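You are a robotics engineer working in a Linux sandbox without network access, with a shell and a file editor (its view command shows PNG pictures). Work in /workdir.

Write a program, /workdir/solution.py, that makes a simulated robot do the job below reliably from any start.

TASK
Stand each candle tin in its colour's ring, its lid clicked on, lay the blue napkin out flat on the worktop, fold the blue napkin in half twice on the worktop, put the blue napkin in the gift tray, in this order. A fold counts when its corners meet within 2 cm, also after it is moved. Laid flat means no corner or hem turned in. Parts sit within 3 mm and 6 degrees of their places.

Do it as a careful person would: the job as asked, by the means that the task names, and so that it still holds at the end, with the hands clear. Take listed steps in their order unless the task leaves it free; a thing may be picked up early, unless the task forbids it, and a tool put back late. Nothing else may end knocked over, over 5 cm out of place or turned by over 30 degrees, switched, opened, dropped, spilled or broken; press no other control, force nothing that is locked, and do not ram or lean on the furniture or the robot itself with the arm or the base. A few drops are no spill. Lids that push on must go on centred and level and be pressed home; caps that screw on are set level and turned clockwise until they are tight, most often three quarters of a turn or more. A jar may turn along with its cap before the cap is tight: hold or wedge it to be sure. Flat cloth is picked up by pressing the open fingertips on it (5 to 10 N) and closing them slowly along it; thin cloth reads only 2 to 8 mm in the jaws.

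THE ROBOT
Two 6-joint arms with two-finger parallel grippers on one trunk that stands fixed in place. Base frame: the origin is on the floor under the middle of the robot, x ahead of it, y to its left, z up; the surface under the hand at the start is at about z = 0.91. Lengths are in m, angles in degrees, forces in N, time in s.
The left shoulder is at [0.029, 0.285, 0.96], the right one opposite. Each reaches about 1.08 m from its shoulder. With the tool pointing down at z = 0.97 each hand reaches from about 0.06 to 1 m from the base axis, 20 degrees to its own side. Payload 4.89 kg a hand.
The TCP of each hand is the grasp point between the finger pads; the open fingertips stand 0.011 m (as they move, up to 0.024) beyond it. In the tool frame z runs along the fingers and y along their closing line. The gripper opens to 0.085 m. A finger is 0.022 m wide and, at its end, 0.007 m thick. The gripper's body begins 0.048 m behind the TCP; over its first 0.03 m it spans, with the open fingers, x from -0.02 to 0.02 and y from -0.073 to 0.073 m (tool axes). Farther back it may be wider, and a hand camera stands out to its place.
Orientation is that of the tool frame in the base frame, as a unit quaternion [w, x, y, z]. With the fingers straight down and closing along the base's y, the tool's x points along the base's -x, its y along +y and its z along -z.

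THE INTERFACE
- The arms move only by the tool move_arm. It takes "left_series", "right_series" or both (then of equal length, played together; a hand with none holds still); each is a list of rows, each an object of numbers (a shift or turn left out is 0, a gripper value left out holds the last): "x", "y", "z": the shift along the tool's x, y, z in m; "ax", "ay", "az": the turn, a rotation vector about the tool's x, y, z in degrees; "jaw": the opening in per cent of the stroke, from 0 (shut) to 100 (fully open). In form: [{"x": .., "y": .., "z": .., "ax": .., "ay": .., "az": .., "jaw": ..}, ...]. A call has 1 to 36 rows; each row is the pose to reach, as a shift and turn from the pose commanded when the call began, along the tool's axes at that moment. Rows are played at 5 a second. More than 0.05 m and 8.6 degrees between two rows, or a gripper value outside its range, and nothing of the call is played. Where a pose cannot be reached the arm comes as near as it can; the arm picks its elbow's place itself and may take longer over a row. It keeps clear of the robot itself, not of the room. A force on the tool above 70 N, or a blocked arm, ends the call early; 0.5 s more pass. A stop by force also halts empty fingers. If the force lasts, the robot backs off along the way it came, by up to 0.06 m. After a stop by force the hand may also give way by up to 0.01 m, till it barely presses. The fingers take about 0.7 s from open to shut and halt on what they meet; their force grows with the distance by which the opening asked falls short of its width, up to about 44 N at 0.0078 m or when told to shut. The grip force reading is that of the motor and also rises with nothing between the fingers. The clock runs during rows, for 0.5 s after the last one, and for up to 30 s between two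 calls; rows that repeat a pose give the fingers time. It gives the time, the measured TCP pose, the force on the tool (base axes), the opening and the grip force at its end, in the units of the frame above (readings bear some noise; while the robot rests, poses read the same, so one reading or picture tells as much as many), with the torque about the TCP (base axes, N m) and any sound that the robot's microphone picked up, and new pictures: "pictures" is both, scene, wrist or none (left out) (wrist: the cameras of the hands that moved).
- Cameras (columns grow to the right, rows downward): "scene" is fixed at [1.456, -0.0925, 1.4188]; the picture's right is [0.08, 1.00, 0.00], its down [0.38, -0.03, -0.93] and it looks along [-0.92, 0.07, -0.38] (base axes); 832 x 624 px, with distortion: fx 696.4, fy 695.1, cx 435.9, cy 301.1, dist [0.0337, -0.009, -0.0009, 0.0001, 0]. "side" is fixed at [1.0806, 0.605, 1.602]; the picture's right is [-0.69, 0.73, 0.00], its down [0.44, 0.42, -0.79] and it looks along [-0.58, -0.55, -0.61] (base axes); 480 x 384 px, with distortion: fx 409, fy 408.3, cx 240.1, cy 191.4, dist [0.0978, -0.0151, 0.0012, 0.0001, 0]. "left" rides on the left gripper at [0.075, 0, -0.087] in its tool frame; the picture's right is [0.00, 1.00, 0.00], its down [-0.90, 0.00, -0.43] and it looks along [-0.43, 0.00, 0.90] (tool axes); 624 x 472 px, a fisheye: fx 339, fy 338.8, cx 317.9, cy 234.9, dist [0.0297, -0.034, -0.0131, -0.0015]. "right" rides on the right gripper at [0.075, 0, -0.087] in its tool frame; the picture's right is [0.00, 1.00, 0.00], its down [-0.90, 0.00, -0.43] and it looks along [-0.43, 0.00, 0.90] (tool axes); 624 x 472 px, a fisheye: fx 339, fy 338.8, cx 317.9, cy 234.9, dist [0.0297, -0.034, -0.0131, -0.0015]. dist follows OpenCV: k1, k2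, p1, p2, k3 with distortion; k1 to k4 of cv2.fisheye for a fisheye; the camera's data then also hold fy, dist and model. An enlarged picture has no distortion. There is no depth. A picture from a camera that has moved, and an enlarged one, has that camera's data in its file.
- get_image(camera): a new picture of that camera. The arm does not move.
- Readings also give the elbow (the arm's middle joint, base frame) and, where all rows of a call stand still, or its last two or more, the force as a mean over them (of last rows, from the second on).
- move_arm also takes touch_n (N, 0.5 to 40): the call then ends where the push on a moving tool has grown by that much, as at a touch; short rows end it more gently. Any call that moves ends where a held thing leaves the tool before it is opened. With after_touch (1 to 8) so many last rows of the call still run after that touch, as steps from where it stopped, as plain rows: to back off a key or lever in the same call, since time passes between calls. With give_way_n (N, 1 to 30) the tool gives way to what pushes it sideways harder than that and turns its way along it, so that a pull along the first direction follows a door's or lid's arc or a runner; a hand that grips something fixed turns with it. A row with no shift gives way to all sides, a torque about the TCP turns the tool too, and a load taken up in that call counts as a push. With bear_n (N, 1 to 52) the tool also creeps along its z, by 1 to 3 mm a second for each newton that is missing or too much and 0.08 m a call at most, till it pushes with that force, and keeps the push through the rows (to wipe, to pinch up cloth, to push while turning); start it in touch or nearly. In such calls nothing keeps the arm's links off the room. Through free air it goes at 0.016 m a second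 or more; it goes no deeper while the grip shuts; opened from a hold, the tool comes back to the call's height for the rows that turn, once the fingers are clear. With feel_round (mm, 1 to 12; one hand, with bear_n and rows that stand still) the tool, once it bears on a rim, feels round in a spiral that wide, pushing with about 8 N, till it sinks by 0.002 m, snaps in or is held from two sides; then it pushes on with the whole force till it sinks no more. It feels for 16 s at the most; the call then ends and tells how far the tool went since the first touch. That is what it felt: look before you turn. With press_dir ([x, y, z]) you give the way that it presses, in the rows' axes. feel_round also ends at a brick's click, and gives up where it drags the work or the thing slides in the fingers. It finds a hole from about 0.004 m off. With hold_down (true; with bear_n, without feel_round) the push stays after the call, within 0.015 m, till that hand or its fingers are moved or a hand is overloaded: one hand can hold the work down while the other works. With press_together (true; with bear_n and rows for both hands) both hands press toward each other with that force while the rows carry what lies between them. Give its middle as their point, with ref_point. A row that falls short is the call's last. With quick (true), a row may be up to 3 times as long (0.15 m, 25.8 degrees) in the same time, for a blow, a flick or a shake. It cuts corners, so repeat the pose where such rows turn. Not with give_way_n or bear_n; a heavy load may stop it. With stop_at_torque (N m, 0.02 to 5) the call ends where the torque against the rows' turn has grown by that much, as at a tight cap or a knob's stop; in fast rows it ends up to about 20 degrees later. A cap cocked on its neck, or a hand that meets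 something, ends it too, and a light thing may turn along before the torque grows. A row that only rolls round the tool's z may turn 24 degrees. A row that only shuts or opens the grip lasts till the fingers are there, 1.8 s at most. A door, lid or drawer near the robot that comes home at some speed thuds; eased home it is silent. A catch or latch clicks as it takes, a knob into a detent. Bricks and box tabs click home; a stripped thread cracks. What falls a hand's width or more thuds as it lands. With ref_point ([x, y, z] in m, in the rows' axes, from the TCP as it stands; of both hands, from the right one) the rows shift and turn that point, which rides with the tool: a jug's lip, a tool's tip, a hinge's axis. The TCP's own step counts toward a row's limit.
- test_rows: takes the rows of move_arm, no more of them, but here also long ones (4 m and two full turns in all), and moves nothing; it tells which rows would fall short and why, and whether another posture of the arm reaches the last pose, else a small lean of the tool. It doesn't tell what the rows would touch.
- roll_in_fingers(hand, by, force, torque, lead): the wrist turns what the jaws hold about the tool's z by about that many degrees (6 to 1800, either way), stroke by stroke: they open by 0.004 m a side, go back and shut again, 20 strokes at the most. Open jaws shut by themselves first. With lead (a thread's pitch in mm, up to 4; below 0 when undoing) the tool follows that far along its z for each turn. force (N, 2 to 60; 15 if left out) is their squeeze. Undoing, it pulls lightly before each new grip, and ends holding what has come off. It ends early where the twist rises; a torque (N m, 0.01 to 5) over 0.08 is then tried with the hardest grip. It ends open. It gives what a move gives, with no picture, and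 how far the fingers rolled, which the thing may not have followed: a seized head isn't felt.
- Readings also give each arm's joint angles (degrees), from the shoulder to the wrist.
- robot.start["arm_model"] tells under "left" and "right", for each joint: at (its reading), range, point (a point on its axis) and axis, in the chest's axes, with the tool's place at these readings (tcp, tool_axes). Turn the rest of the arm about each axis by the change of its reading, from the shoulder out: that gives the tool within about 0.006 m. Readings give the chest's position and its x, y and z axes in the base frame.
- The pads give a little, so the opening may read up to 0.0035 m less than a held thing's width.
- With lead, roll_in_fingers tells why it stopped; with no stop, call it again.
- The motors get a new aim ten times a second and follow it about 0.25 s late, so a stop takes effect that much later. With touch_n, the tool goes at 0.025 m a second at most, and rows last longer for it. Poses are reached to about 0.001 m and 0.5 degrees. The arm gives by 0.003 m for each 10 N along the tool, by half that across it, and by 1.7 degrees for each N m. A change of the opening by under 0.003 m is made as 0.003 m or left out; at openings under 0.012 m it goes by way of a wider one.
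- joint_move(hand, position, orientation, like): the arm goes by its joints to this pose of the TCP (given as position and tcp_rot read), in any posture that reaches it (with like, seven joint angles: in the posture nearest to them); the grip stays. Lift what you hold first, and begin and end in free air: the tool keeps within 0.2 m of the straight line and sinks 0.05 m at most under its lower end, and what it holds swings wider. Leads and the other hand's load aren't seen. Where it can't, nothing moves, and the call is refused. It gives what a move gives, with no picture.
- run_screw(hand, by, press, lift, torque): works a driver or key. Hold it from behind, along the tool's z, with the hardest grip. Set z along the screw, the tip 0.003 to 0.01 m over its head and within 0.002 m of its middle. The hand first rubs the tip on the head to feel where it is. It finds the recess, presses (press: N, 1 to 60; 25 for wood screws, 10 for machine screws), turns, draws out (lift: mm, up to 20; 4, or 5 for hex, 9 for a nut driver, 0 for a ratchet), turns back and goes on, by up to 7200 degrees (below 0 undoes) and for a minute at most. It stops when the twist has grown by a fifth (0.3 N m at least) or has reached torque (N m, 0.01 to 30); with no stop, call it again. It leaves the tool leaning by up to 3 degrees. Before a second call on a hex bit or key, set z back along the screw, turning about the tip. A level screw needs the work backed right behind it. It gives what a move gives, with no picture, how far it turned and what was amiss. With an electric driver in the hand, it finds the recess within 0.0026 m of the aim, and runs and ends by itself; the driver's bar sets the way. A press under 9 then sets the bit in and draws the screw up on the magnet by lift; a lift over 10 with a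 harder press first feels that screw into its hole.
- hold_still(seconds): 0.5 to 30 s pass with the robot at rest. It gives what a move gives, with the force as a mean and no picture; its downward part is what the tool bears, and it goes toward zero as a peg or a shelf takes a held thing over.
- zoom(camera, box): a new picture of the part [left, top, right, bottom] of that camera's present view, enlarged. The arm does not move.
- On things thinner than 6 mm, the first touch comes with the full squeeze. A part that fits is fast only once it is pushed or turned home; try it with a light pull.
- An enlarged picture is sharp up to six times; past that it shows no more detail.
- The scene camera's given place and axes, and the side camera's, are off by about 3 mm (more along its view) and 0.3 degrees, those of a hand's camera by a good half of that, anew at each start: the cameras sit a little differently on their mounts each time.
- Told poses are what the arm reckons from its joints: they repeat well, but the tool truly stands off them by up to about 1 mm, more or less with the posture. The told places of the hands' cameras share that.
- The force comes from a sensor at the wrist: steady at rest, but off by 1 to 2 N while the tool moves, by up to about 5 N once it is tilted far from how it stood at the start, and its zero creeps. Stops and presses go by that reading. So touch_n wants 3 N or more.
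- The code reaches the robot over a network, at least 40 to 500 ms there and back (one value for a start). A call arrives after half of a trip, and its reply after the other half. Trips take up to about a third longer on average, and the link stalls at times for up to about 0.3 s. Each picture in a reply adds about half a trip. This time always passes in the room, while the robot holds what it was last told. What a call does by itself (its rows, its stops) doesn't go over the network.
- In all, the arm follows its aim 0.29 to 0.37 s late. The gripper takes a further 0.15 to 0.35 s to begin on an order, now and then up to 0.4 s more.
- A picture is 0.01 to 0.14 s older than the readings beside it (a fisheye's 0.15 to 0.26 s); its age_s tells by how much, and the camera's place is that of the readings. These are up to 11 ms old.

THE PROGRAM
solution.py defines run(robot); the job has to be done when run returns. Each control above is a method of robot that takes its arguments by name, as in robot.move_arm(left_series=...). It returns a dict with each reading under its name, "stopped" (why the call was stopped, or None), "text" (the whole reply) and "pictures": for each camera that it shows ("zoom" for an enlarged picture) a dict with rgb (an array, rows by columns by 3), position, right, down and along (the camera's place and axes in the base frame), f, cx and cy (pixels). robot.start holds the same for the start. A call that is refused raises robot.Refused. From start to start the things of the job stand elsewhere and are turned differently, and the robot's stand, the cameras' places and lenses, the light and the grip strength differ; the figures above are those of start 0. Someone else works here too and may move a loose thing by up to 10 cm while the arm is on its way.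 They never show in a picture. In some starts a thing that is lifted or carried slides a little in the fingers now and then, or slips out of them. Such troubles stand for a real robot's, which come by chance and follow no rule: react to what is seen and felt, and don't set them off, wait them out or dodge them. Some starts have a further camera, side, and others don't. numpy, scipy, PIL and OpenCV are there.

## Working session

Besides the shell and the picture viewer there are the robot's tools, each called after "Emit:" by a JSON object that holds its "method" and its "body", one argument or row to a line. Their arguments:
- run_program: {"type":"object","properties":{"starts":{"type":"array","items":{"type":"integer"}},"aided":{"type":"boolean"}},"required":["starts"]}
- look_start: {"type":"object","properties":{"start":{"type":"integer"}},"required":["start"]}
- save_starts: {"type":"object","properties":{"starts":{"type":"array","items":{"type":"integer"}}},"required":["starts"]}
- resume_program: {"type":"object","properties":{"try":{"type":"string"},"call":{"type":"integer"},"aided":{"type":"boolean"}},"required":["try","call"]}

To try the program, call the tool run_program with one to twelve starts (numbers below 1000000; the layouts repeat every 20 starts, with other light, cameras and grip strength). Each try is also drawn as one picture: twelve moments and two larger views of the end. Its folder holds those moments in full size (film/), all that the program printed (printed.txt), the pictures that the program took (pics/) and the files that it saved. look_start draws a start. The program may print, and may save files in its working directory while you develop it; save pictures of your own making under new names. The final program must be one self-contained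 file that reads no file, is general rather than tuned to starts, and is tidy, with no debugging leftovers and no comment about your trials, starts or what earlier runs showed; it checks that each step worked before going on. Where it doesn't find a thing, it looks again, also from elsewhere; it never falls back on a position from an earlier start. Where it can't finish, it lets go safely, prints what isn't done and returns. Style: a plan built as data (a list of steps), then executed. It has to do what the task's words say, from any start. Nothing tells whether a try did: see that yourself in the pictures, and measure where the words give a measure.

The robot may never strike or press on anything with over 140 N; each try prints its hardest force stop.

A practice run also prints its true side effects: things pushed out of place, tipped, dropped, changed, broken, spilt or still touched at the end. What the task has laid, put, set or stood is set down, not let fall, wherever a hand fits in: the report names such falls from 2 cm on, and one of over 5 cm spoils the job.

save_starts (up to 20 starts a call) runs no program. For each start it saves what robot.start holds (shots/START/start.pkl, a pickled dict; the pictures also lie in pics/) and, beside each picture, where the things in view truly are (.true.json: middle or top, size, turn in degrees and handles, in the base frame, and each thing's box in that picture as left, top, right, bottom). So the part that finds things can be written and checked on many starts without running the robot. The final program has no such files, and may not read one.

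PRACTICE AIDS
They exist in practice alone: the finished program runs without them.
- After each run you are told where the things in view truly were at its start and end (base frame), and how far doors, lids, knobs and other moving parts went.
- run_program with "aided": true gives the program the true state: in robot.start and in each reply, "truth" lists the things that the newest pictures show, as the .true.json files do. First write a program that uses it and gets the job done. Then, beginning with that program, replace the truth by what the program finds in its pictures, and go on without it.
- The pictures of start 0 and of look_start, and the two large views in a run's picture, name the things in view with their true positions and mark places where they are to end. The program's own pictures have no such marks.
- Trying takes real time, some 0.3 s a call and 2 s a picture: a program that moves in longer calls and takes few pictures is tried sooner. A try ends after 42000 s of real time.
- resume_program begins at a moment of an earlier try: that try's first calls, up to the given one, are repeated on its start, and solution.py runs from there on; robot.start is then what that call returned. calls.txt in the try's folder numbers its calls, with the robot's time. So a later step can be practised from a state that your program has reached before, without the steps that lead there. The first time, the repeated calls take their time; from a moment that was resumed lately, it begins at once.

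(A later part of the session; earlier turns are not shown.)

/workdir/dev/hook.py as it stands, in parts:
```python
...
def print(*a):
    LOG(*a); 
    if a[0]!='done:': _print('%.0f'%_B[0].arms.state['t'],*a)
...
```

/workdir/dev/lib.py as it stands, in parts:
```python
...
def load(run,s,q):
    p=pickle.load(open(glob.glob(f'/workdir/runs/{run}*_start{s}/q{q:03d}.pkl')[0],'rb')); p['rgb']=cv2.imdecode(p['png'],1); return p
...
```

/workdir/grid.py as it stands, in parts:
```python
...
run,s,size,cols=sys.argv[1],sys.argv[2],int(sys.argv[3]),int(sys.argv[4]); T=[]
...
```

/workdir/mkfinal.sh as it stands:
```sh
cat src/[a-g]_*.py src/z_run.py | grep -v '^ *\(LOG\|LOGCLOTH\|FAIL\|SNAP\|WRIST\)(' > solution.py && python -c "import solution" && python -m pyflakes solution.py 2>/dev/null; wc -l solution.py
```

View /workdir/v/t.jpg

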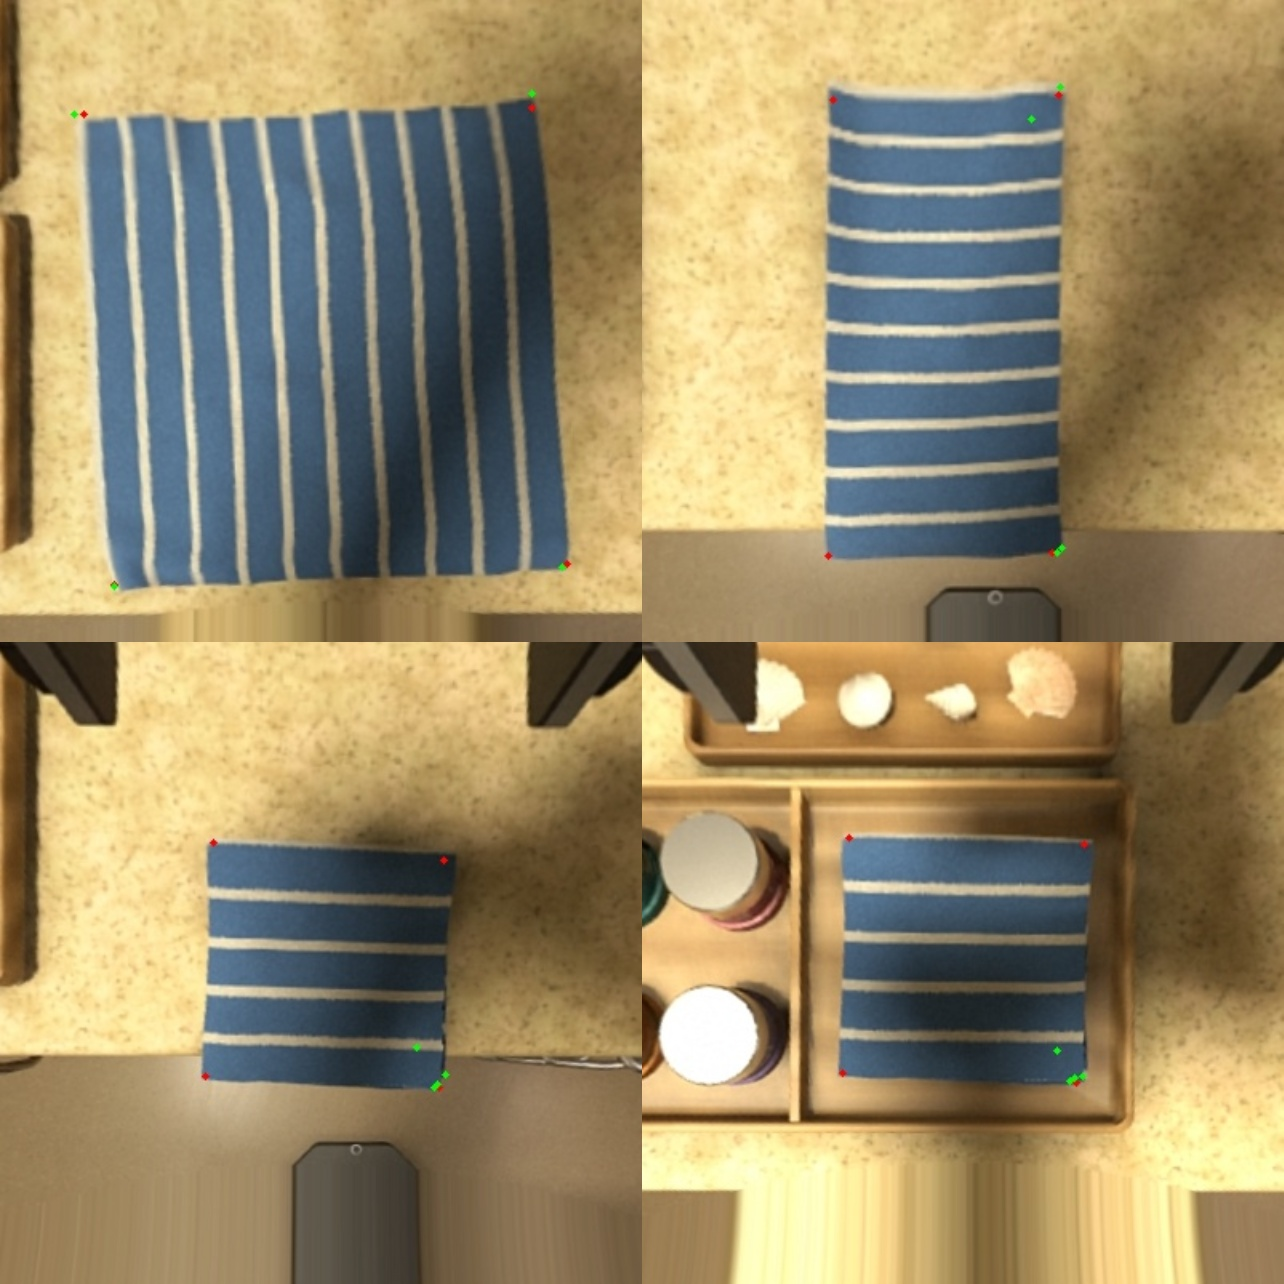

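```bash
cd /workdir; cat dev/t_fold1.py; cat dev/t_curl.py; cat dev/naponly.py; for r in 021 022 023 024 027; do echo RUN $r; python3 dev/t_fold1.py $r 2>&1 | cut -c1-170; done
```

```text
import sys,glob,re,numpy as np,ast
for run in sys.argv[1:]:
  for f in sorted(glob.glob(f'runs/{run}_start*/log.txt')):
    L=open(f).read().split('\n'); out=[]; flat=None
    for i,l in enumerate(L):
        if 'CLOTH' in l and i+1<len(L) and 'TRUE' in L[i+1]:
            C=np.array(ast.literal_eval(re.search(r'TRUE (\[\[.*\]\])',L[i+1]).group(1)))
            if 'lay_flat' in l: flat=C
            if 'fold_once' in l:
                D=np.linalg.norm(C[:,None]-C[None],axis=-1); P=sorted([(D[a,b],a,b) for a in range(4) for b in range(a)])[:2]
                P=sorted(P,key=lambda p:C[p[1],0])
                out.append(' '.join('%s%2.0f(dx%3d dy%3d z%d/%d)'%(n,d,*(C[a]-C[b])[:2],C[a,2]-910,C[b,2]-910) for n,(d,a,b) in zip(('near','far'),P))+' flat z'+str((flat[:,2]-910).tolist()))
    print(f.split('/')[1],' || '.join(out[:2]))
import sys,glob,re,numpy as np,ast
# curl of the corners (near left, near right, far right, far left) in flat states
for run in sys.argv[1:]:
  for f in sorted(glob.glob(f'runs/{run}_start*/log.txt')):
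    L=open(f).read().split('\n'); out=[]
    for i,l in enumerate(L):
        if 'CLOTH' in l and 'lay_flat' in l and i+1<len(L) and 'TRUE' in L[i+1]:
            C=np.array(ast.literal_eval(re.search(r'TRUE (\[\[.*\]\])',L[i+1]).group(1)))
            o=float(re.search(r'open ([\d.]+)',L[i+1]).group(1)); b=int(re.search(r'blunt (\d+)',l).group(1))
            if o>.97 and C[:,2].min()>905:
                k=np.argmax((C[:,:2]-C[:,:2].mean(0))@np.array([[-1,1],[-1,-1],[1,-1],[1,1]]).T,axis=0)
                out.append('%s b%d'%(','.join(map(str,C[k,2]-910)),b))
    print(f.split('/')[1][4:],' | '.join(out[:6]))

LAY_FLAT=LAY_FLAT._replace(tries=3)
PLAN=PLAN[:2]+[LAY_FLAT]+[s._replace(tries=2) for s in PLAN[-3:]]
_rec=recover
def recover(b):
    _rec(b)
    if isinstance(__import__('sys').exc_info()[1],Rumpled): PLAN[:]=[s._replace(tries=0) for s in PLAN]; globals()['LAY_FLAT']=PLAN[2]

KEYS={0:(.613,.075),1:(.651,.013),2:(.568,-.054),3:(.674,.08),4:(.761,.003),5:(.721,-.024),6:(.716,-.011),7:(.624,.022),8:(.727,.007),9:(.621,-.003),10:(.56,.049),11:(.518,-.104),12:(.707,-.093),13:(.601,-.052),14:(.594,-.102),15:(.684,-.038),16:(.621,.135),17:(.576,.012),18:(.61,.111),19:(.697,-.095)}
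_run3=run
def run(robot):
    c=np.array([t for t in robot.start['truth'] if t['name']=='blue napkin'][0]['centre'][:2]); k=min(KEYS,key=lambda k:np.linalg.norm(c-KEYS[k]))
    V.update(off={0:0,2:0,8:0,3:.02,5:.02,9:.02,11:.02}.get(k,.035)); _run3(robot); LOG(V)
RUN 021
021_start201 near16(dx -3 dy  3 z-8/7) far 4(dx -3 dy  3 z1/2) flat z[1, 4, 8, 1]
021_start204 near17(dx -4 dy -1 z-4/13) far 5(dx -3 dy  4 z1/2) flat z[1, 11, 1, 1]
021_start206 near 9(dx -4 dy  7 z-2/1) far 3(dx -2 dy  2 z5/6) flat z[1, 1, 1, 5]
021_start208 near 9(dx -8 dy  3 z0/3) far 6(dx -5 dy  3 z4/5) flat z[1, 1, 1, 1]
021_start210 near21(dx  7 dy-20 z11/10) far 6(dx  5 dy  3 z3/3) flat z[1, 10, -14, 1] || near27(dx 22 dy 15 z1/0) far16(dx 16 dy  0 z1/2) flat z[1, 1, 17, 13]
021_start211 
021_start212 near 6(dx -3 dy  4 z-4/0) far 5(dx  2 dy  4 z11/12) flat z[1, 1, 1, 1]
021_start214 near20(dx -4 dy  2 z-7/12) far12(dx-12 dy -1 z1/1) flat z[1, 11, 7, -1]
021_start215 
021_start216 near11(dx-10 dy  4 z8/8) far 4(dx -3 dy  3 z3/4) flat z[1, 2, 1, 1]
021_start217 near 8(dx -6 dy  3 z-3/2) far16(dx -6 dy 15 z18/18) flat z[1, 1, 1, 1]
021_start218 near11(dx -6 dy  8 z-4/1) far 2(dx -1 dy  2 z3/4) flat z[1, 1, 1, 1]
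RUN 022
022_start203 
022_start208 
022_start209 
022_start210 
022_start211 
022_start213 
022_start215 
022_start219 
RUN 023
023_start220 
023_start222 
023_start223 
023_start225 
023_start227 
023_start229 
RUN 024
024_start228 
024_start230 
024_start233 
024_start235 
024_start239 
024_start242 
024_start249 
RUN 027
027_start280 near10(dx -4 dy  4 z-4/4) far 3(dx -1 dy  3 z4/5) flat z[1, 1, 1, 2]
027_start282 near 7(dx  1 dy  2 z4/11) far 4(dx -3 dy  3 z1/2) flat z[1, 10, 1, 1]
027_start283 near10(dx -8 dy  3 z-1/4) far 6(dx -4 dy  3 z5/8) flat z[1, 1, 1, 1]
027_start285 near 8(dx -5 dy  3 z-5/1) far 4(dx -2 dy  3 z2/3) flat z[1, 1, 1, 1]
027_start287 near 7(dx -3 dy  3 z-5/1) far27(dx-20 dy 18 z8/8) flat z[1, 1, 1, 1]
027_start289 near 9(dx -4 dy  4 z-4/3) far 4(dx  0 dy  3 z3/5) flat z[1, 1, 1, 3]
027_start290 near14(dx -2 dy  1 z-4/10) far 5(dx -1 dy  5 z1/2) flat z[1, 9, 1, 1]
027_start291 near11(dx -9 dy  1 z5/12) far 4(dx -2 dy  3 z3/4) flat z[1, 15, 1, 1]
027_start293 near10(dx  1 dy  3 z-8/1) far 5(dx -1 dy  4 z4/6) flat z[1, 3, 4, 2]
027_start294 near24(dx  2 dy -4 z-7/17) far 5(dx -3 dy  4 z1/2) flat z[1, 17, 8, 1]
027_start295 
027_start299 near21(dx -7 dy -2 z-5/15) far 5(dx -3 dy  2 z2/6) flat z[1, 14, 1, 2]
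```

```bash
cd /workdir; cat grid.py; python3 - <<'E'
import cv2,numpy as np,pickle
fs=['c048_lay_flat','c049_lay_flat']
ims=[cv2.resize(cv2.imread('runs/027_start287/%s.jpg'%f),(600,600)) for f in fs]
def q(n):
    p=pickle.load(open('runs/027_start287/q%03d.pkl'%n,'rb')); return cv2.imdecode(p['png'],1)[:,:,::-1]
a=cv2.resize(q(52),(1200,908),interpolation=cv2.INTER_CUBIC)[100:900]
cv2.imwrite('v/t.jpg',np.vstack([np.hstack(ims),a]))
E
grep -n -A14 'orange tin' runs/027_start295/log.txt | head -50 | cut -c1-200
```

```text
# grid.py RUN START size cols q... : dev cloth pictures by number
import sys,glob,cv2,numpy as np
run,s,size,cols=sys.argv[1],sys.argv[2],int(sys.argv[3]),int(sys.argv[4]); T=[]
for q in sys.argv[5:]:
    st=s
    if ':' in q: st,q=q.split(':')
    f=glob.glob(f'runs/{run}_start{st}/c{int(q):03d}_*.jpg')[0]; im=cv2.resize(cv2.imread(f),(size,size),interpolation=cv2.INTER_AREA)
    cv2.putText(im,f'{st}:{q}',(3,14),0,.5,(0,255,255),1); T.append(im)
while len(T)%cols: T.append(T[0]*0)
cv2.imwrite('v/t.jpg',np.vstack([np.hstack(T[i:i+cols]) for i in range(0,len(T),cols)]))
22:108 trouble with "the orange tin stood in its ring": stopped in row 7 (left hand): the held thing left the tool
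23-117   discs q15 pale(0.61,0.39)[0.13,-0.33] pale(0.61,0.47)[0.14,-0.34] teal(0.71,0.48)[-0.56,-0.12] pale(0.70,0.40)[0.14,-0.36] pale(0.81,0.38)[0.02,-0.14]
24-120   discs q16 pale(0.64,-0.25)[0.03,-0.08] purple(0.73,-0.37)[0.41,0.44] pale(0.58,-0.58)[0.14,-0.15] pink(0.63,-0.41)[0.47,-0.11] pale(0.68,-0.48)[0.15,-0.25] pale(0.61,-0.48)[0.13,-0.20]
25-124   discs q17 purple(0.73,-0.37)[0.41,0.45] pink(0.63,-0.41)[0.48,-0.10] pale(0.64,-0.24)[0.12,-0.20] pale(0.68,-0.47)[0.16,-0.22] pale(0.61,-0.47)[0.14,-0.16] orange(0.70,0.20)[0.29,-0.62] pink(
26-129   fit q18 tin [0.6945 0.1802 0.9561] [-0.2 -5.5 12.1] 0.0 0.3
27-129   fit q19 tin [0.6943 0.1798 0.9573] [ 1.8 10.9 -6.7] 0.0 0.33
28-129   fit q20 tin [0.692  0.1646 0.9825] [ 1.7 12.5 -1.5] 0.0 0.23
29:139 trouble with "the orange tin stood in its ring": the fingers did not close on it
30-148   discs q21 pale(0.61,0.39)[0.14,-0.33] teal(0.70,0.48)[-0.56,-0.12] pale(0.61,0.47)[0.14,-0.34] pale(0.70,0.40)[0.14,-0.36] pale(0.81,0.38)[0.02,-0.14]
31-151   discs q22 pale(0.64,-0.25)[0.03,-0.07] purple(0.73,-0.37)[0.41,0.43] pale(0.58,-0.58)[0.14,-0.16] pale(0.68,-0.48)[0.16,-0.24] pink(0.63,-0.41)[0.47,-0.10] pale(0.61,-0.48)[0.14,-0.18]
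32-155   discs q23 purple(0.73,-0.37)[0.41,0.45] pink(0.63,-0.41)[0.47,-0.10] pale(0.64,-0.24)[0.12,-0.20] pale(0.68,-0.47)[0.17,-0.22] pale(0.61,-0.47)[0.14,-0.15] orange(0.70,0.20)[0.29,-0.62] pink(
33-160   fit q24 tin [0.6941 0.1796 0.9579] [-1.7 -6.1 13.9] 0.0 0.33
34-160   fit q25 tin [0.6941 0.1798 0.958 ] [ 0.5 10.9 -6. ] 0.0 0.32
35-160   fit q26 tin [0.6919 0.1642 0.9831] [ 0.6 12.1 -0.9] 0.0 0.24
36:170 trouble with "the orange tin stood in its ring": the fingers did not close on it
37-179   discs q27 pale(0.61,0.47)[0.14,-0.34] pale(0.61,0.40)[0.14,-0.33] teal(0.70,0.48)[-0.57,-0.12] pale(0.70,0.40)[0.14,-0.36] pale(0.81,0.38)[0.02,-0.14]
38-182   discs q28 pale(0.64,-0.25)[0.03,-0.07] purple(0.73,-0.37)[0.40,0.43] pale(0.58,-0.58)[0.13,-0.16] pale(0.68,-0.48)[0.15,-0.25] pink(0.63,-0.41)[0.47,-0.11] pale(0.61,-0.48)[0.14,-0.20]
39-186   discs q29 purple(0.73,-0.37)[0.42,0.45] pink(0.63,-0.41)[0.48,-0.10] pale(0.64,-0.24)[0.12,-0.20] pale(0.68,-0.47)[0.17,-0.22] orange(0.70,0.20)[0.29,-0.61] pale(0.61,-0.47)[0.14,-0.16] pink(
40-191   fit q30 tin [0.6944 0.1803 0.9557] [-0.4 -5.5 11.7] 0.0 0.3
41-191   fit q31 tin [0.6949 0.1826 0.9517] [  2.2  13.7 -12.3] 0.0 0.32
42-191   fit q32 tin [0.691  0.1656 0.98  ] [ 0.5 13.6 -4. ] 0.0 0.26
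43:201 trouble with "the orange tin stood in its ring": the fingers did not close on it
44-210   discs q33 pale(0.61,0.47)[0.14,-0.34] pale(0.61,0.40)[0.15,-0.33] teal(0.71,0.48)[-0.56,-0.12] pale(0.70,0.40)[0.14,-0.35] pale(0.80,0.38)[0.03,-0.15]
45-213   discs q34 pale(0.64,-0.25)[0.03,-0.08] purple(0.73,-0.37)[0.40,0.43] pale(0.58,-0.58)[0.14,-0.16] pale(0.68,-0.48)[0.16,-0.24] pink(0.63,-0.40)[0.47,-0.11] pale(0.61,-0.48)[0.14,-0.18]
46-217   discs q35 purple(0.73,-0.37)[0.42,0.45] pink(0.63,-0.41)[0.47,-0.10] pale(0.64,-0.24)[0.12,-0.20] pale(0.68,-0.47)[0.17,-0.22] orange(0.70,0.20)[0.29,-0.62] pale(0.61,-0.47)[0.14,-0.15] pink(
47-222   fit q36 tin [0.6982 0.1813 0.9537] [ 0.5 -6.4  9.7] 0.0 0.31
48-222   fit q37 tin [0.6978 0.1804 0.9557] [ 2.5  9.6 -8.3] 0.0 0.29
49-222   fit q38 tin [0.7001 0.1662 0.9793] [ 7.1 12.3 -4.7] 0.0 0.31
50:231 trouble with "the orange tin stood in its ring": the fingers did not close on it
51:236 NOT DONE: the orange tin stood in its ring
52-236 NOT DONE: the purple tin stood in its ring
53-236 NOT DONE: the pink tin stood in its ring
54-236 NOT DONE: the lid clicked onto the teal tin
55:236 NOT DONE: the lid clicked onto the orange tin
56-236 NOT DONE: the lid clicked onto the purple tin
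57-236 NOT DONE: the lid clicked onto the pink tin
58-236 NOT DONE: the napkin laid out flat
59-236 NOT DONE: the napkin folded once
60-236 NOT DONE: the napkin folded twice
61-236 NOT DONE: the napkin put in the tray
62-236 cal {'left': array([ 0.00062216,  0.00038545, -0.00089833]), 'right': array([-0.00137109,  0.0001016 , -0.00112955])} edge 0.5099999999999999 tray [0.65348168 0.43590132] 0.0 real 539
```

View /workdir/v/t.jpg

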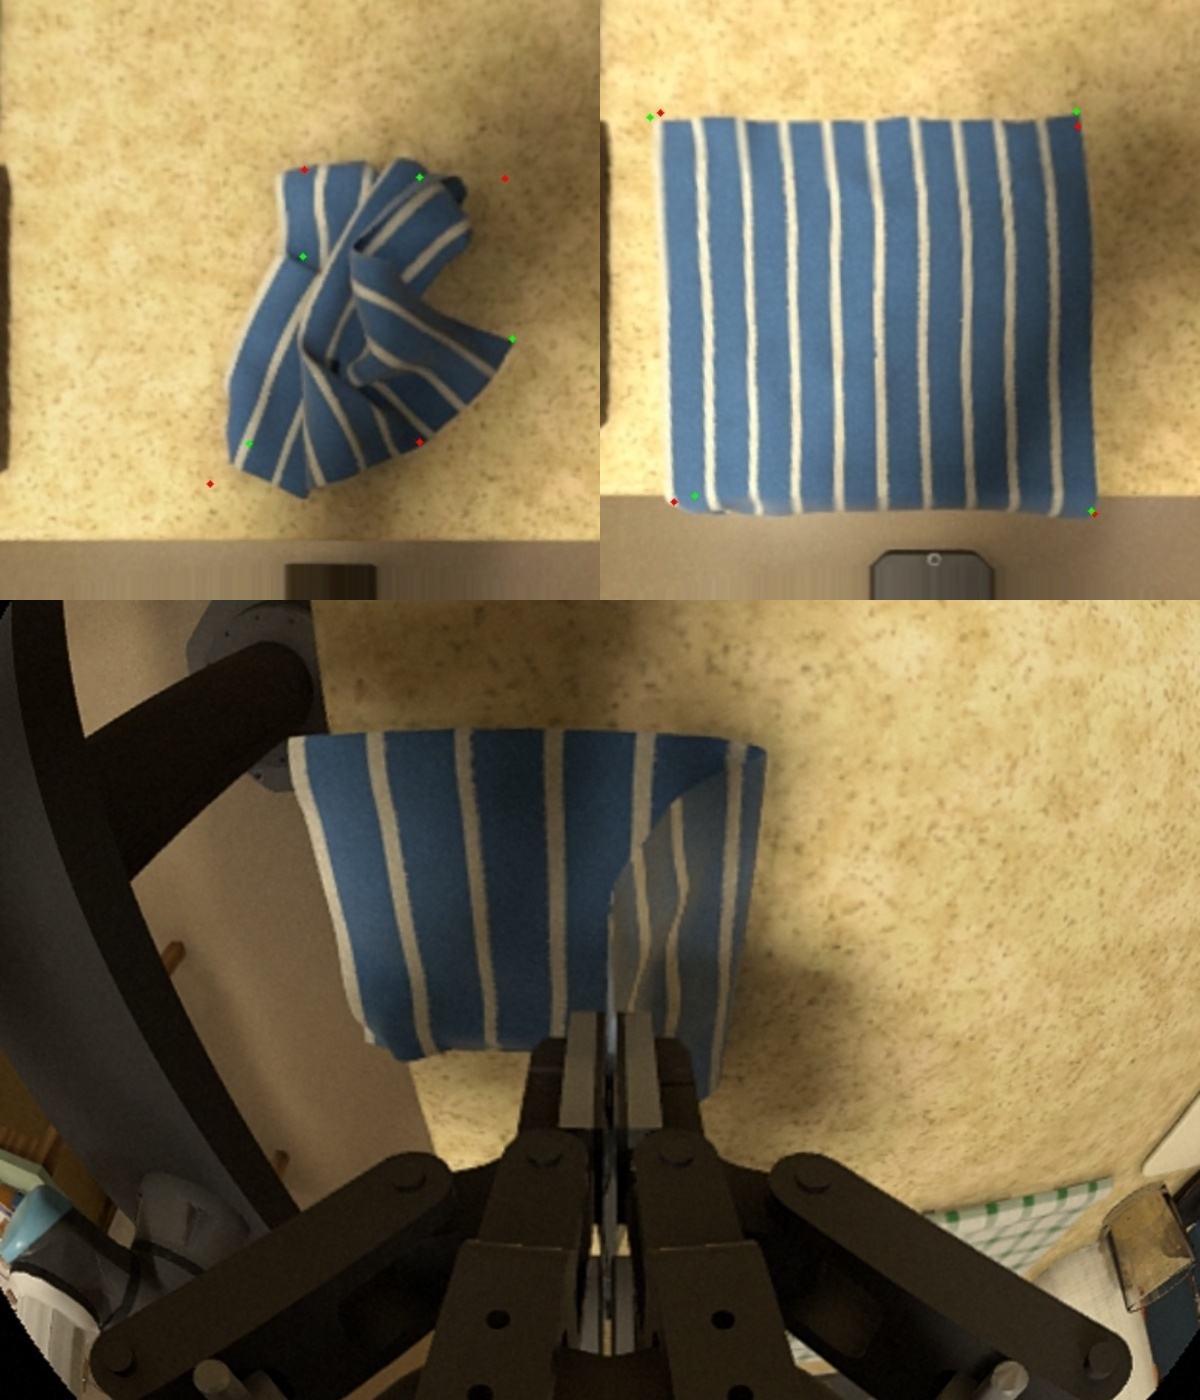

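```bash
cd /workdir; python3 - <<'E'
import cv2,numpy as np,pickle
def q(n):
    p=pickle.load(open('runs/027_start295/q%03d.pkl'%n,'rb')); return cv2.imdecode(p['png'],1)[:,:,::-1]
ims=[cv2.resize(q(n),(500,500 if q(n).shape[0]==q(n).shape[1] else 378)) for n in (15,17,18,36)]
cv2.imwrite('v/t.jpg',np.vstack([np.hstack(ims[:2]),np.hstack(ims[2:])]))
E
sed -n 14,22p runs/027_start295/log.txt | cut -c1-220; grep -h 'left the tool' runs/0{09,21,22,23,24,27}_start*/log.txt | grep trouble | cut -c1-140
```

```text
62   fit q11 tin [0.6999 0.5476 0.9963] [ 0.2 -0.9 -0.5] -0.1 0.54
70 touch [ 0.0011 -0.0001  0.0009] -0.1 [ 1.000e-04  1.000e-04  1.100e-03  0.000e+00  1.874e-01 -2.431e-01]
74   fit q12 tin [0.7015 0.4731 0.9502] [0.  0.2 1.2] 0.0 0.6
74 seated [0.     0.0002 0.0012]
74 done: the teal tin stood in its ring
79   fit q13 tin [ 0.7404 -0.2768  0.9439] [ 2.1  0.8 -0.1] 0.0 0.51
99   fit q14 tin [0.705  0.0861 0.9453] [-0.   0.1  1.3] 0.0 0.58
108   TEXT ['left'] {} stopped in row 7 (left hand): the held thing left the tool; the commanded pose is now the measured one
108 trouble with "the orange tin stood in its ring": stopped in row 7 (left hand): the held thing left the tool
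55 trouble with "the teal tin stood in its ring": stopped in row 5 (left hand): the held thing left the tool
317 trouble with "the lid clicked onto the purple tin": stopped in row 9 (right hand): the held thing left the tool
346 trouble with "the lid clicked onto the purple tin": stopped in row 14 (right hand): the held thing left the tool
931 trouble with "the napkin laid out flat": stopped in row 3 (left hand): the held thing left the tool
326 trouble with "the lid clicked onto the purple tin": stopped in row 10 (right hand): the held thing left the tool
404 trouble with "the lid clicked onto the pink tin": stopped in row 9 (right hand): the held thing left the tool
108 trouble with "the orange tin stood in its ring": stopped in row 7 (left hand): the held thing left the tool
```

View /workdir/v/t.jpg

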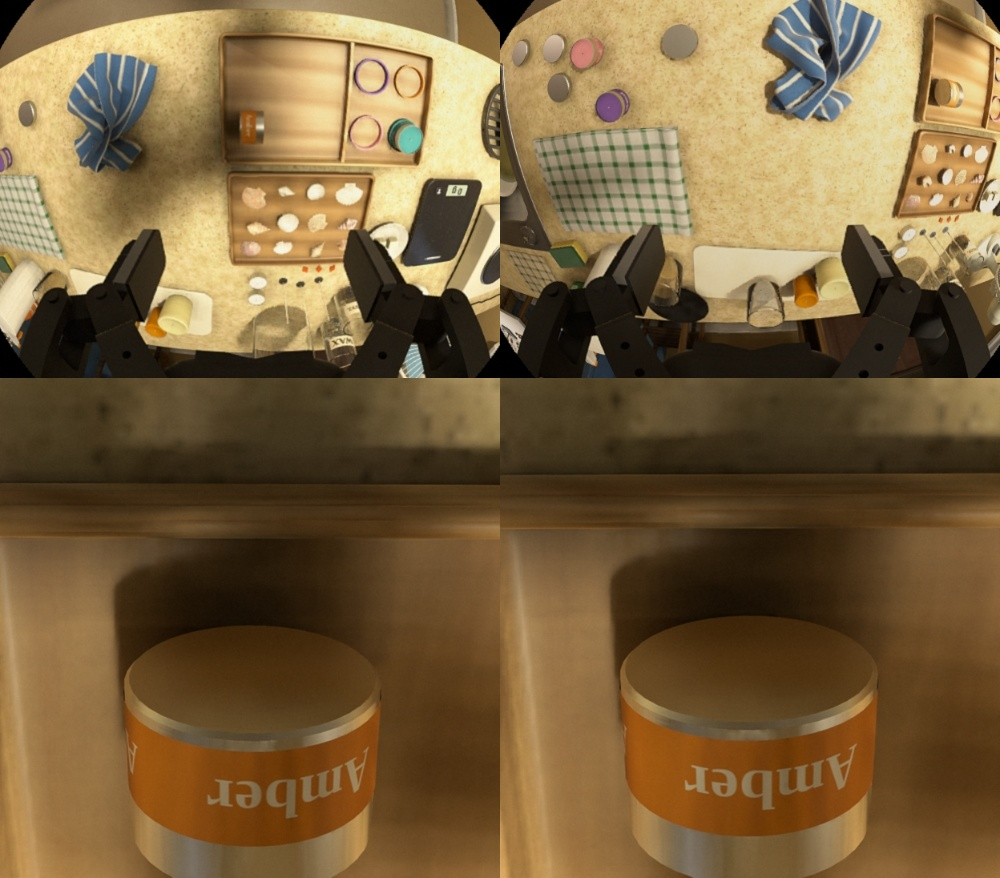

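```bash
cd /workdir; cat > dev/t_half.py <<'E'
import sys,glob,re,numpy as np,ast
rows=[]
for run in sys.argv[1:]:
  for f in sorted(glob.glob(f'runs/{run}_start*/log.txt')):
    L=open(f).read().split('\n'); halves=[]; flat=None
    for i,l in enumerate(L):
        m=re.match(r'\d+ half ([\d.]+)$',l)
        if m: halves.append(round(float(m.group(1))*1000))
        if 'CLOTH' in l and i+1<len(L) and 'TRUE' in L[i+1]:
            C=np.array(ast.literal_eval(re.search(r'TRUE (\[\[.*\]\])',L[i+1]).group(1)))
            if 'fold_once' in l:
                D=np.linalg.norm(C[:,None,:2]-C[None,:,:2],axis=-1); P=sorted([(D[a,b],a,b) for a in range(4) for b in range(a)])[:2]
                P=sorted(P,key=lambda p:C[p[1],0])
                s=int(f.split('start')[1].split('/')[0])
                rows.append((s%20,run,halves,[int(p[0]) for p in P])); break
for k in range(20): print(k,' | '.join('%s %s->%s'%(r[1][1:],','.join(map(str,r[2])),r[3]) for r in rows if r[0]==k))
E
python3 dev/t_half.py 014 018 019 020 021 027
```

```text
0 14 132,135->[6, 3] | 18 132->[7, 3] | 19 122->[4, 3] | 20 130->[9, 13] | 27 131->[5, 3]
1 21 127->[4, 4]
2 14 131,135->[8, 4] | 18 131->[1, 5] | 20 129->[2, 4] | 27 125->[2, 4]
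3 14 128,135->[9, 5] | 18 128->[5, 3] | 19 129->[5, 4] | 20 127->[6, 4] | 27 130->[8, 5]
4 21 130->[4, 5]
5 14 131,135->[8, 11] | 18 131->[7, 4] | 19 131->[7, 5] | 27 130->[5, 3]
6 21 114,134->[8, 2]
7 14 121,134->[5, 3] | 18 106->[6, 5] | 20 121->[11, 6] | 27 113->[4, 26]
8 14 128,134->[5, 5] | 18 130->[5, 3] | 19 130->[3, 6] | 21 128->[8, 5]
9 14 128,134->[10, 5] | 19 129->[6, 5] | 27 129->[5, 3]
10 21 125->[21, 5] | 27 125->[2, 5]
11 14 128,133->[8, 10] | 18 129->[7, 4] | 19 126->[5, 4] | 27 130->[9, 3]
12 21 120->[5, 4]
13 14 126,133,137->[27, 41] | 19 127,133->[10, 26] | 20 124->[3, 2] | 27 125->[3, 4]
14 21 124->[4, 12] | 27 123,131->[4, 5]
15 
16 21 121->[10, 4]
17 21 123->[6, 16]
18 21 129->[10, 2]
19 14 129,134->[7, 7] | 18 129->[1, 5] | 19 130->[1, 3] | 27 130->[7, 3]
```

```bash
cd /workdir
./mkfinal.sh; grep -n 'LOG\|FAIL\|SNAP\|WRIST\|V\.\|SV\|truth' solution.py; awk 'length>130' solution.py | wc -l; awk 'length>120' solution.py | wc -l
```

```text
1371 solution.py
4
16
```

Emit:
{"method": "run_program", "body": {
  "starts": [1000,1001,1004,1006,1007,1010,1012,1013,1015,1016,1017,1018]
}}

```text
start 1000: the program ran to its end; ended at 715 s after 305 calls; force stops 0; side effects: none; picture: runs/028_start1000/film.png
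truly, at the start (base frame, m): candle tin middle [0.529, -0.453, 0.927], turned -87.0 degrees; candle tin middle [0.504, -0.334, 0.927], turned 94.0 degrees; candle tin middle [0.674, -0.12, 0.927], turned -10.0 degrees; candle tin middle [0.695, -0.254, 0.927], turned 95.0 degrees; tin lid middle [0.529, -0.182, 0.916], turned -97.0 degrees; tin lid middle [0.582, -0.378, 0.916], turned -171.0 degrees; tin lid middle [0.614, -0.256, 0.916], turned -177.0 degrees; tin lid middle [0.674, -0.405, 0.916], turned 171.0 degrees; blue napkin middle [0.613, 0.075, 0.928], its own corners [[0.638, 0.116, 0.911], [0.683, 0.031, 0.911], [0.551, -0.025, 0.911], [0.522, 0.183, 0.911]], 30% lying open; worktop top [0.85, 0.12, 0.91], turned -90.0 degrees; gift tray top [0.605, 0.364, 0.914], turned -90.0 degrees; gift tray middle [0.605, 0.44, 0.922], turned -90.0 degrees; scallop shell middle [0.776, 0.316, 0.919], turned -134.0 degrees; whelk shell middle [0.761, 0.372, 0.923], turned 64.0 degrees; cockle shell middle [0.76, 0.422, 0.921], turned -74.0 degrees; whelk shell middle [0.835, 0.325, 0.926], turned 69.0 degrees
truly, at the end (base frame, m): candle tin middle [0.653, 0.573, 0.932], turned -79.0 degrees; candle tin middle [0.653, 0.501, 0.932], turned 103.0 degrees; candle tin middle [0.559, 0.573, 0.932], turned -15.0 degrees; candle tin middle [0.559, 0.501, 0.932], turned 99.0 degrees; tin lid middle [0.653, 0.573, 0.945], turned -98.0 degrees; tin lid middle [0.559, 0.501, 0.945], turned -172.0 degrees; tin lid middle [0.559, 0.573, 0.945], turned -176.0 degrees; tin lid middle [0.653, 0.501, 0.945], turned 170.0 degrees; blue napkin middle [0.598, 0.362, 0.918], its own corners [[0.525, 0.287, 0.916], [0.536, 0.292, 0.923], [0.53, 0.297, 0.921], [0.53, 0.286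, 0.917]], 28% lying open; worktop top [0.85, 0.12, 0.91], turned -90.0 degrees; gift tray top [0.606, 0.364, 0.914], turned -90.0 degrees; gift tray middle [0.606, 0.44, 0.922], turned -90.0 degrees; whelk shell middle [0.761, 0.372, 0.923], turned 64.0 degrees; cockle shell middle [0.76, 0.422, 0.921], turned -74.0 degrees; scallop shell middle [0.776, 0.316, 0.919], turned -134.0 degrees; scallop shell middle [0.768, 0.488, 0.92], turned -86.0 degrees
truly, parts that move: kitchen scale tare button slides from 0 (shut) to 2 (open) mm: -0 at the start, -0 to -0 on the way, -0 at the end; top linen drawer unit drawer slides from 0 (shut) to 475 (open) mm: -0 at the start, -0 to -0 on the way, -0 at the end
done: the gift tray found
done: the right camera calibrated
done: the teal tin stood in its ring
trouble with "the orange tin stood in its ring": the fingers did not close on it
trouble with "the orange tin stood in its ring": stopped in row 5 (left hand): the held thing left the tool
done: the orange tin stood in its ring
done: the purple tin stood in its ring
trouble with "the pink tin stood in its ring": stopped in row 5 (left hand): the held thing left the tool
done: the pink tin stood in its ring
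done: the lid clicked onto the teal tin
done: the lid clicked onto the orange tin
done: the lid clicked onto the purple tin
done: the lid clicked onto the pink tin
done: the napkin laid out flat
done: the napkin folded once
done: the napkin folded twice
done: the napkin put in the tray

start 1001: the program ran to its end; ended at 620 s after 295 calls; force stops 0; side effects: none; picture: runs/028_start1001/film.png
truly, at the start (base frame, m): candle tin middle [0.621, -0.212, 0.927], turned 77.0 degrees; candle tin middle [0.581, -0.293, 0.927], turned 34.0 degrees; candle tin middle [0.832, -0.077, 0.927], turned 98.0 degrees; candle tin middle [0.669, -0.129, 0.927], turned 7.0 degrees; tin lid middle [0.572, -0.41, 0.916], turned -17.0 degrees; tin lid middle [0.571, -0.492, 0.916], turned 94.0 degrees; tin lid middle [0.702, -0.411, 0.916], turned -97.0 degrees; tin lid middle [0.729, -0.494, 0.916], turned 25.0 degrees; blue napkin middle [0.651, 0.013, 0.926], its own corners [[0.681, 0.071, 0.911], [0.717, -0.03, 0.911], [0.608, -0.084, 0.914], [0.569, 0.126, 0.911]], 29% lying open; worktop top [0.9, 0.12, 0.91], turned -90.0 degrees; gift tray top [0.655, 0.364, 0.914], turned -90.0 degrees
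truly, at the end (base frame, m): candle tin middle [0.704, 0.573, 0.932], turned 78.0 degrees; candle tin middle [0.704, 0.501, 0.932], turned 33.0 degrees; candle tin middle [0.61, 0.573, 0.932], turned 93.0 degrees; candle tin middle [0.609, 0.501, 0.932], turned 8.0 degrees; tin lid middle [0.704, 0.573, 0.945], turned 33.0 degrees; tin lid middle [0.609, 0.501, 0.945], turned 95.0 degrees; tin lid middle [0.61, 0.573, 0.946], turned -77.0 degrees; tin lid middle [0.704, 0.501, 0.945], turned 29.0 degrees; blue napkin middle [0.649, 0.359, 0.918], its own corners [[0.572, 0.29, 0.916], [0.582, 0.292, 0.923], [0.576, 0.294, 0.918], [0.578, 0.29, 0.917]], 26% lying open; worktop top [0.9, 0.12, 0.91], turned -90.0 degrees; gift tray top [0.656, 0.364, 0.914], turned -90.0 degrees; gift tray middle [0.656, 0.44, 0.922], turned -90.0 degrees; whelk shell middle [0.811, 0.372, 0.923], turned 64.0 degrees; cockle shell middle [0.81, 0.422, 0.921], turned -74.0 degrees; scallop shell middle [0.826, 0.316, 0.919], turned -134.0 degrees; scallop shell middle [0.818, 0.488, 0.92], turned -86.0 degrees
truly, parts that move: kitchen scale tare button slides from 0 (shut) to 2 (open) mm: -0 at the start, -0 to -0 on the way, -0 at the end; top linen drawer unit drawer slides from 0 (shut) to 475 (open) mm: -0 at the start, -0 to -0 on the way, -0 at the end; second linen drawer unit drawer slides from 0 (shut) to 475 (open) mm: 0 at the start, 0 to 0 on the way, 0 at the end; right glassware cupboard door turns from 0 (shut) to 94 (open) degrees: 0 at the start, 0 to 0 on the way, 0 at the end
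done: the gift tray found
done: the right camera calibrated
trouble with "the teal tin stood in its ring": the fingers did not close on it
done: the teal tin stood in its ring
trouble with "the orange tin stood in its ring": stopped in row 6 (left hand): the held thing left the tool
done: the orange tin stood in its ring
done: the purple tin stood in its ring
done: the pink tin stood in its ring
done: the lid clicked onto the teal tin
done: the lid clicked onto the orange tin
done: the lid clicked onto the purple tin
done: the lid clicked onto the pink tin
done: the napkin laid out flat
done: the napkin folded once
done: the napkin folded twice
done: the napkin put in the tray

start 1004: the program ran to its end; ended at 724 s after 289 calls; force stops 0; side effects: none; picture: runs/028_start1004/film.png
truly, at the start (base frame, m): candle tin middle [0.617, -0.143, 0.927], turned 99.0 degrees; candle tin middle [0.681, -0.27, 0.927], turned -58.0 degrees; candle tin middle [0.87, -0.085, 0.927], turned -103.0 degrees; candle tin middle [0.775, -0.306, 0.927], turned -32.0 degrees; tin lid middle [0.637, -0.356, 0.916], turned -95.0 degrees; tin lid middle [0.647, -0.498, 0.916], turned 29.0 degrees; tin lid middle [0.734, -0.384, 0.916], turned -91.0 degrees; tin lid middle [0.735, -0.478, 0.916], turned 178.0 degrees; blue napkin middle [0.761, 0.003, 0.927], its own corners [[0.781, 0.041, 0.911], [0.82, -0.043, 0.911], [0.726, -0.091, 0.911], [0.669, 0.101, 0.911]], 29% lying open; worktop top [0.95, 0.12, 0.91], turned -90.0 degrees; gift tray top [0.705, 0.364, 0.914], turned -90.0 degrees; gift tray middle [0.705, 0.44, 0.922], turned -90.0 degrees; scallop shell middle [0.876, 0.316, 0.919], turned -134.0 degrees; whelk shell middle [0.86,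 0.372, 0.923], turned 64.0 degrees
truly, at the end (base frame, m): candle tin middle [0.753, 0.573, 0.932], turned 99.0 degrees; candle tin middle [0.753, 0.501, 0.932], turned -57.0 degrees; candle tin middle [0.659, 0.574, 0.932], turned -103.0 degrees; candle tin middle [0.659, 0.501, 0.932], turned -34.0 degrees; tin lid middle [0.753, 0.573, 0.945], turned -100.0 degrees; tin lid middle [0.753, 0.501, 0.945], turned 30.0 degrees; tin lid middle [0.659, 0.574, 0.945], turned -91.0 degrees; tin lid middle [0.659, 0.501, 0.945], turned 178.0 degrees; blue napkin middle [0.706, 0.351, 0.922], its own corners [[0.632, 0.288, 0.916], [0.635, 0.297, 0.918], [0.643, 0.292, 0.919], [0.635, 0.291, 0.917]], 25% lying open; worktop top [0.95, 0.12, 0.91], turned -90.0 degrees; gift tray top [0.705, 0.364, 0.914], turned -90.0 degrees; gift tray middle [0.706, 0.44, 0.922], turned -90.0 degrees; whelk shell middle [0.86, 0.372, 0.923], turned 64.0 degrees; cockle shell middle [0.86, 0.422, 0.921], turned -74.0 degrees; scallop shell middle [0.876, 0.316, 0.919], turned -134.0 degrees; scallop shell middle [0.868, 0.488, 0.92], turned -86.0 degrees
truly, parts that move: kitchen scale tare button slides from 0 (shut) to 2 (open) mm: -0 at the start, -0 to -0 on the way, -0 at the end; top linen drawer unit drawer slides from 0 (shut) to 475 (open) mm: -0 at the start, -0 to -0 on the way, -0 at the end; right glassware cupboard door turns from 0 (shut) to 94 (open) degrees: 0 at the start, 0 to 0 on the way, 0 at the end
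done: the gift tray found
done: the right camera calibrated
done: the teal tin stood in its ring
done: the orange tin stood in its ring
done: the purple tin stood in its ring
done: the pink tin stood in its ring
done: the lid clicked onto the teal tin
done: the lid clicked onto the orange tin
done: the lid clicked onto the purple tin
done: the lid clicked onto the pink tin
done: the napkin laid out flat
done: the napkin folded once
done: the napkin folded twice
done: the napkin put in the tray

start 1006: the program ran to its end; ended at 633 s after 288 calls; force stops 0; side effects: none; picture: runs/028_start1006/film.png
truly, at the start (base frame, m): candle tin middle [0.783, -0.285, 0.927], turned 84.0 degrees; candle tin middle [0.651, -0.307, 0.927], turned 97.0 degrees; candle tin middle [0.623, -0.214, 0.927], turned 63.0 degrees; candle tin middle [0.874, -0.149, 0.927], turned -120.0 degrees; tin lid middle [0.619, -0.398, 0.916], turned -101.0 degrees; tin lid middle [0.607, -0.479, 0.916], turned 0.0 degrees; tin lid middle [0.768, -0.392, 0.916], turned -60.0 degrees; tin lid middle [0.773, -0.533, 0.916], turned -52.0 degrees; blue napkin middle [0.716, -0.011, 0.928], its own corners [[0.758, 0.026, 0.911], [0.791, -0.034, 0.911], [0.619, -0.075, 0.911], [0.641, 0.078, 0.911]], 29% lying open; worktop top [0.95, 0.07, 0.91], turned -90.0 degrees; gift tray top [0.705, 0.314, 0.914], turned -90.0 degrees; top linen drawer unit drawer middle [0.792, -0.305, 0.776], slid to -0.0 (shut 0.0, open 0.475)
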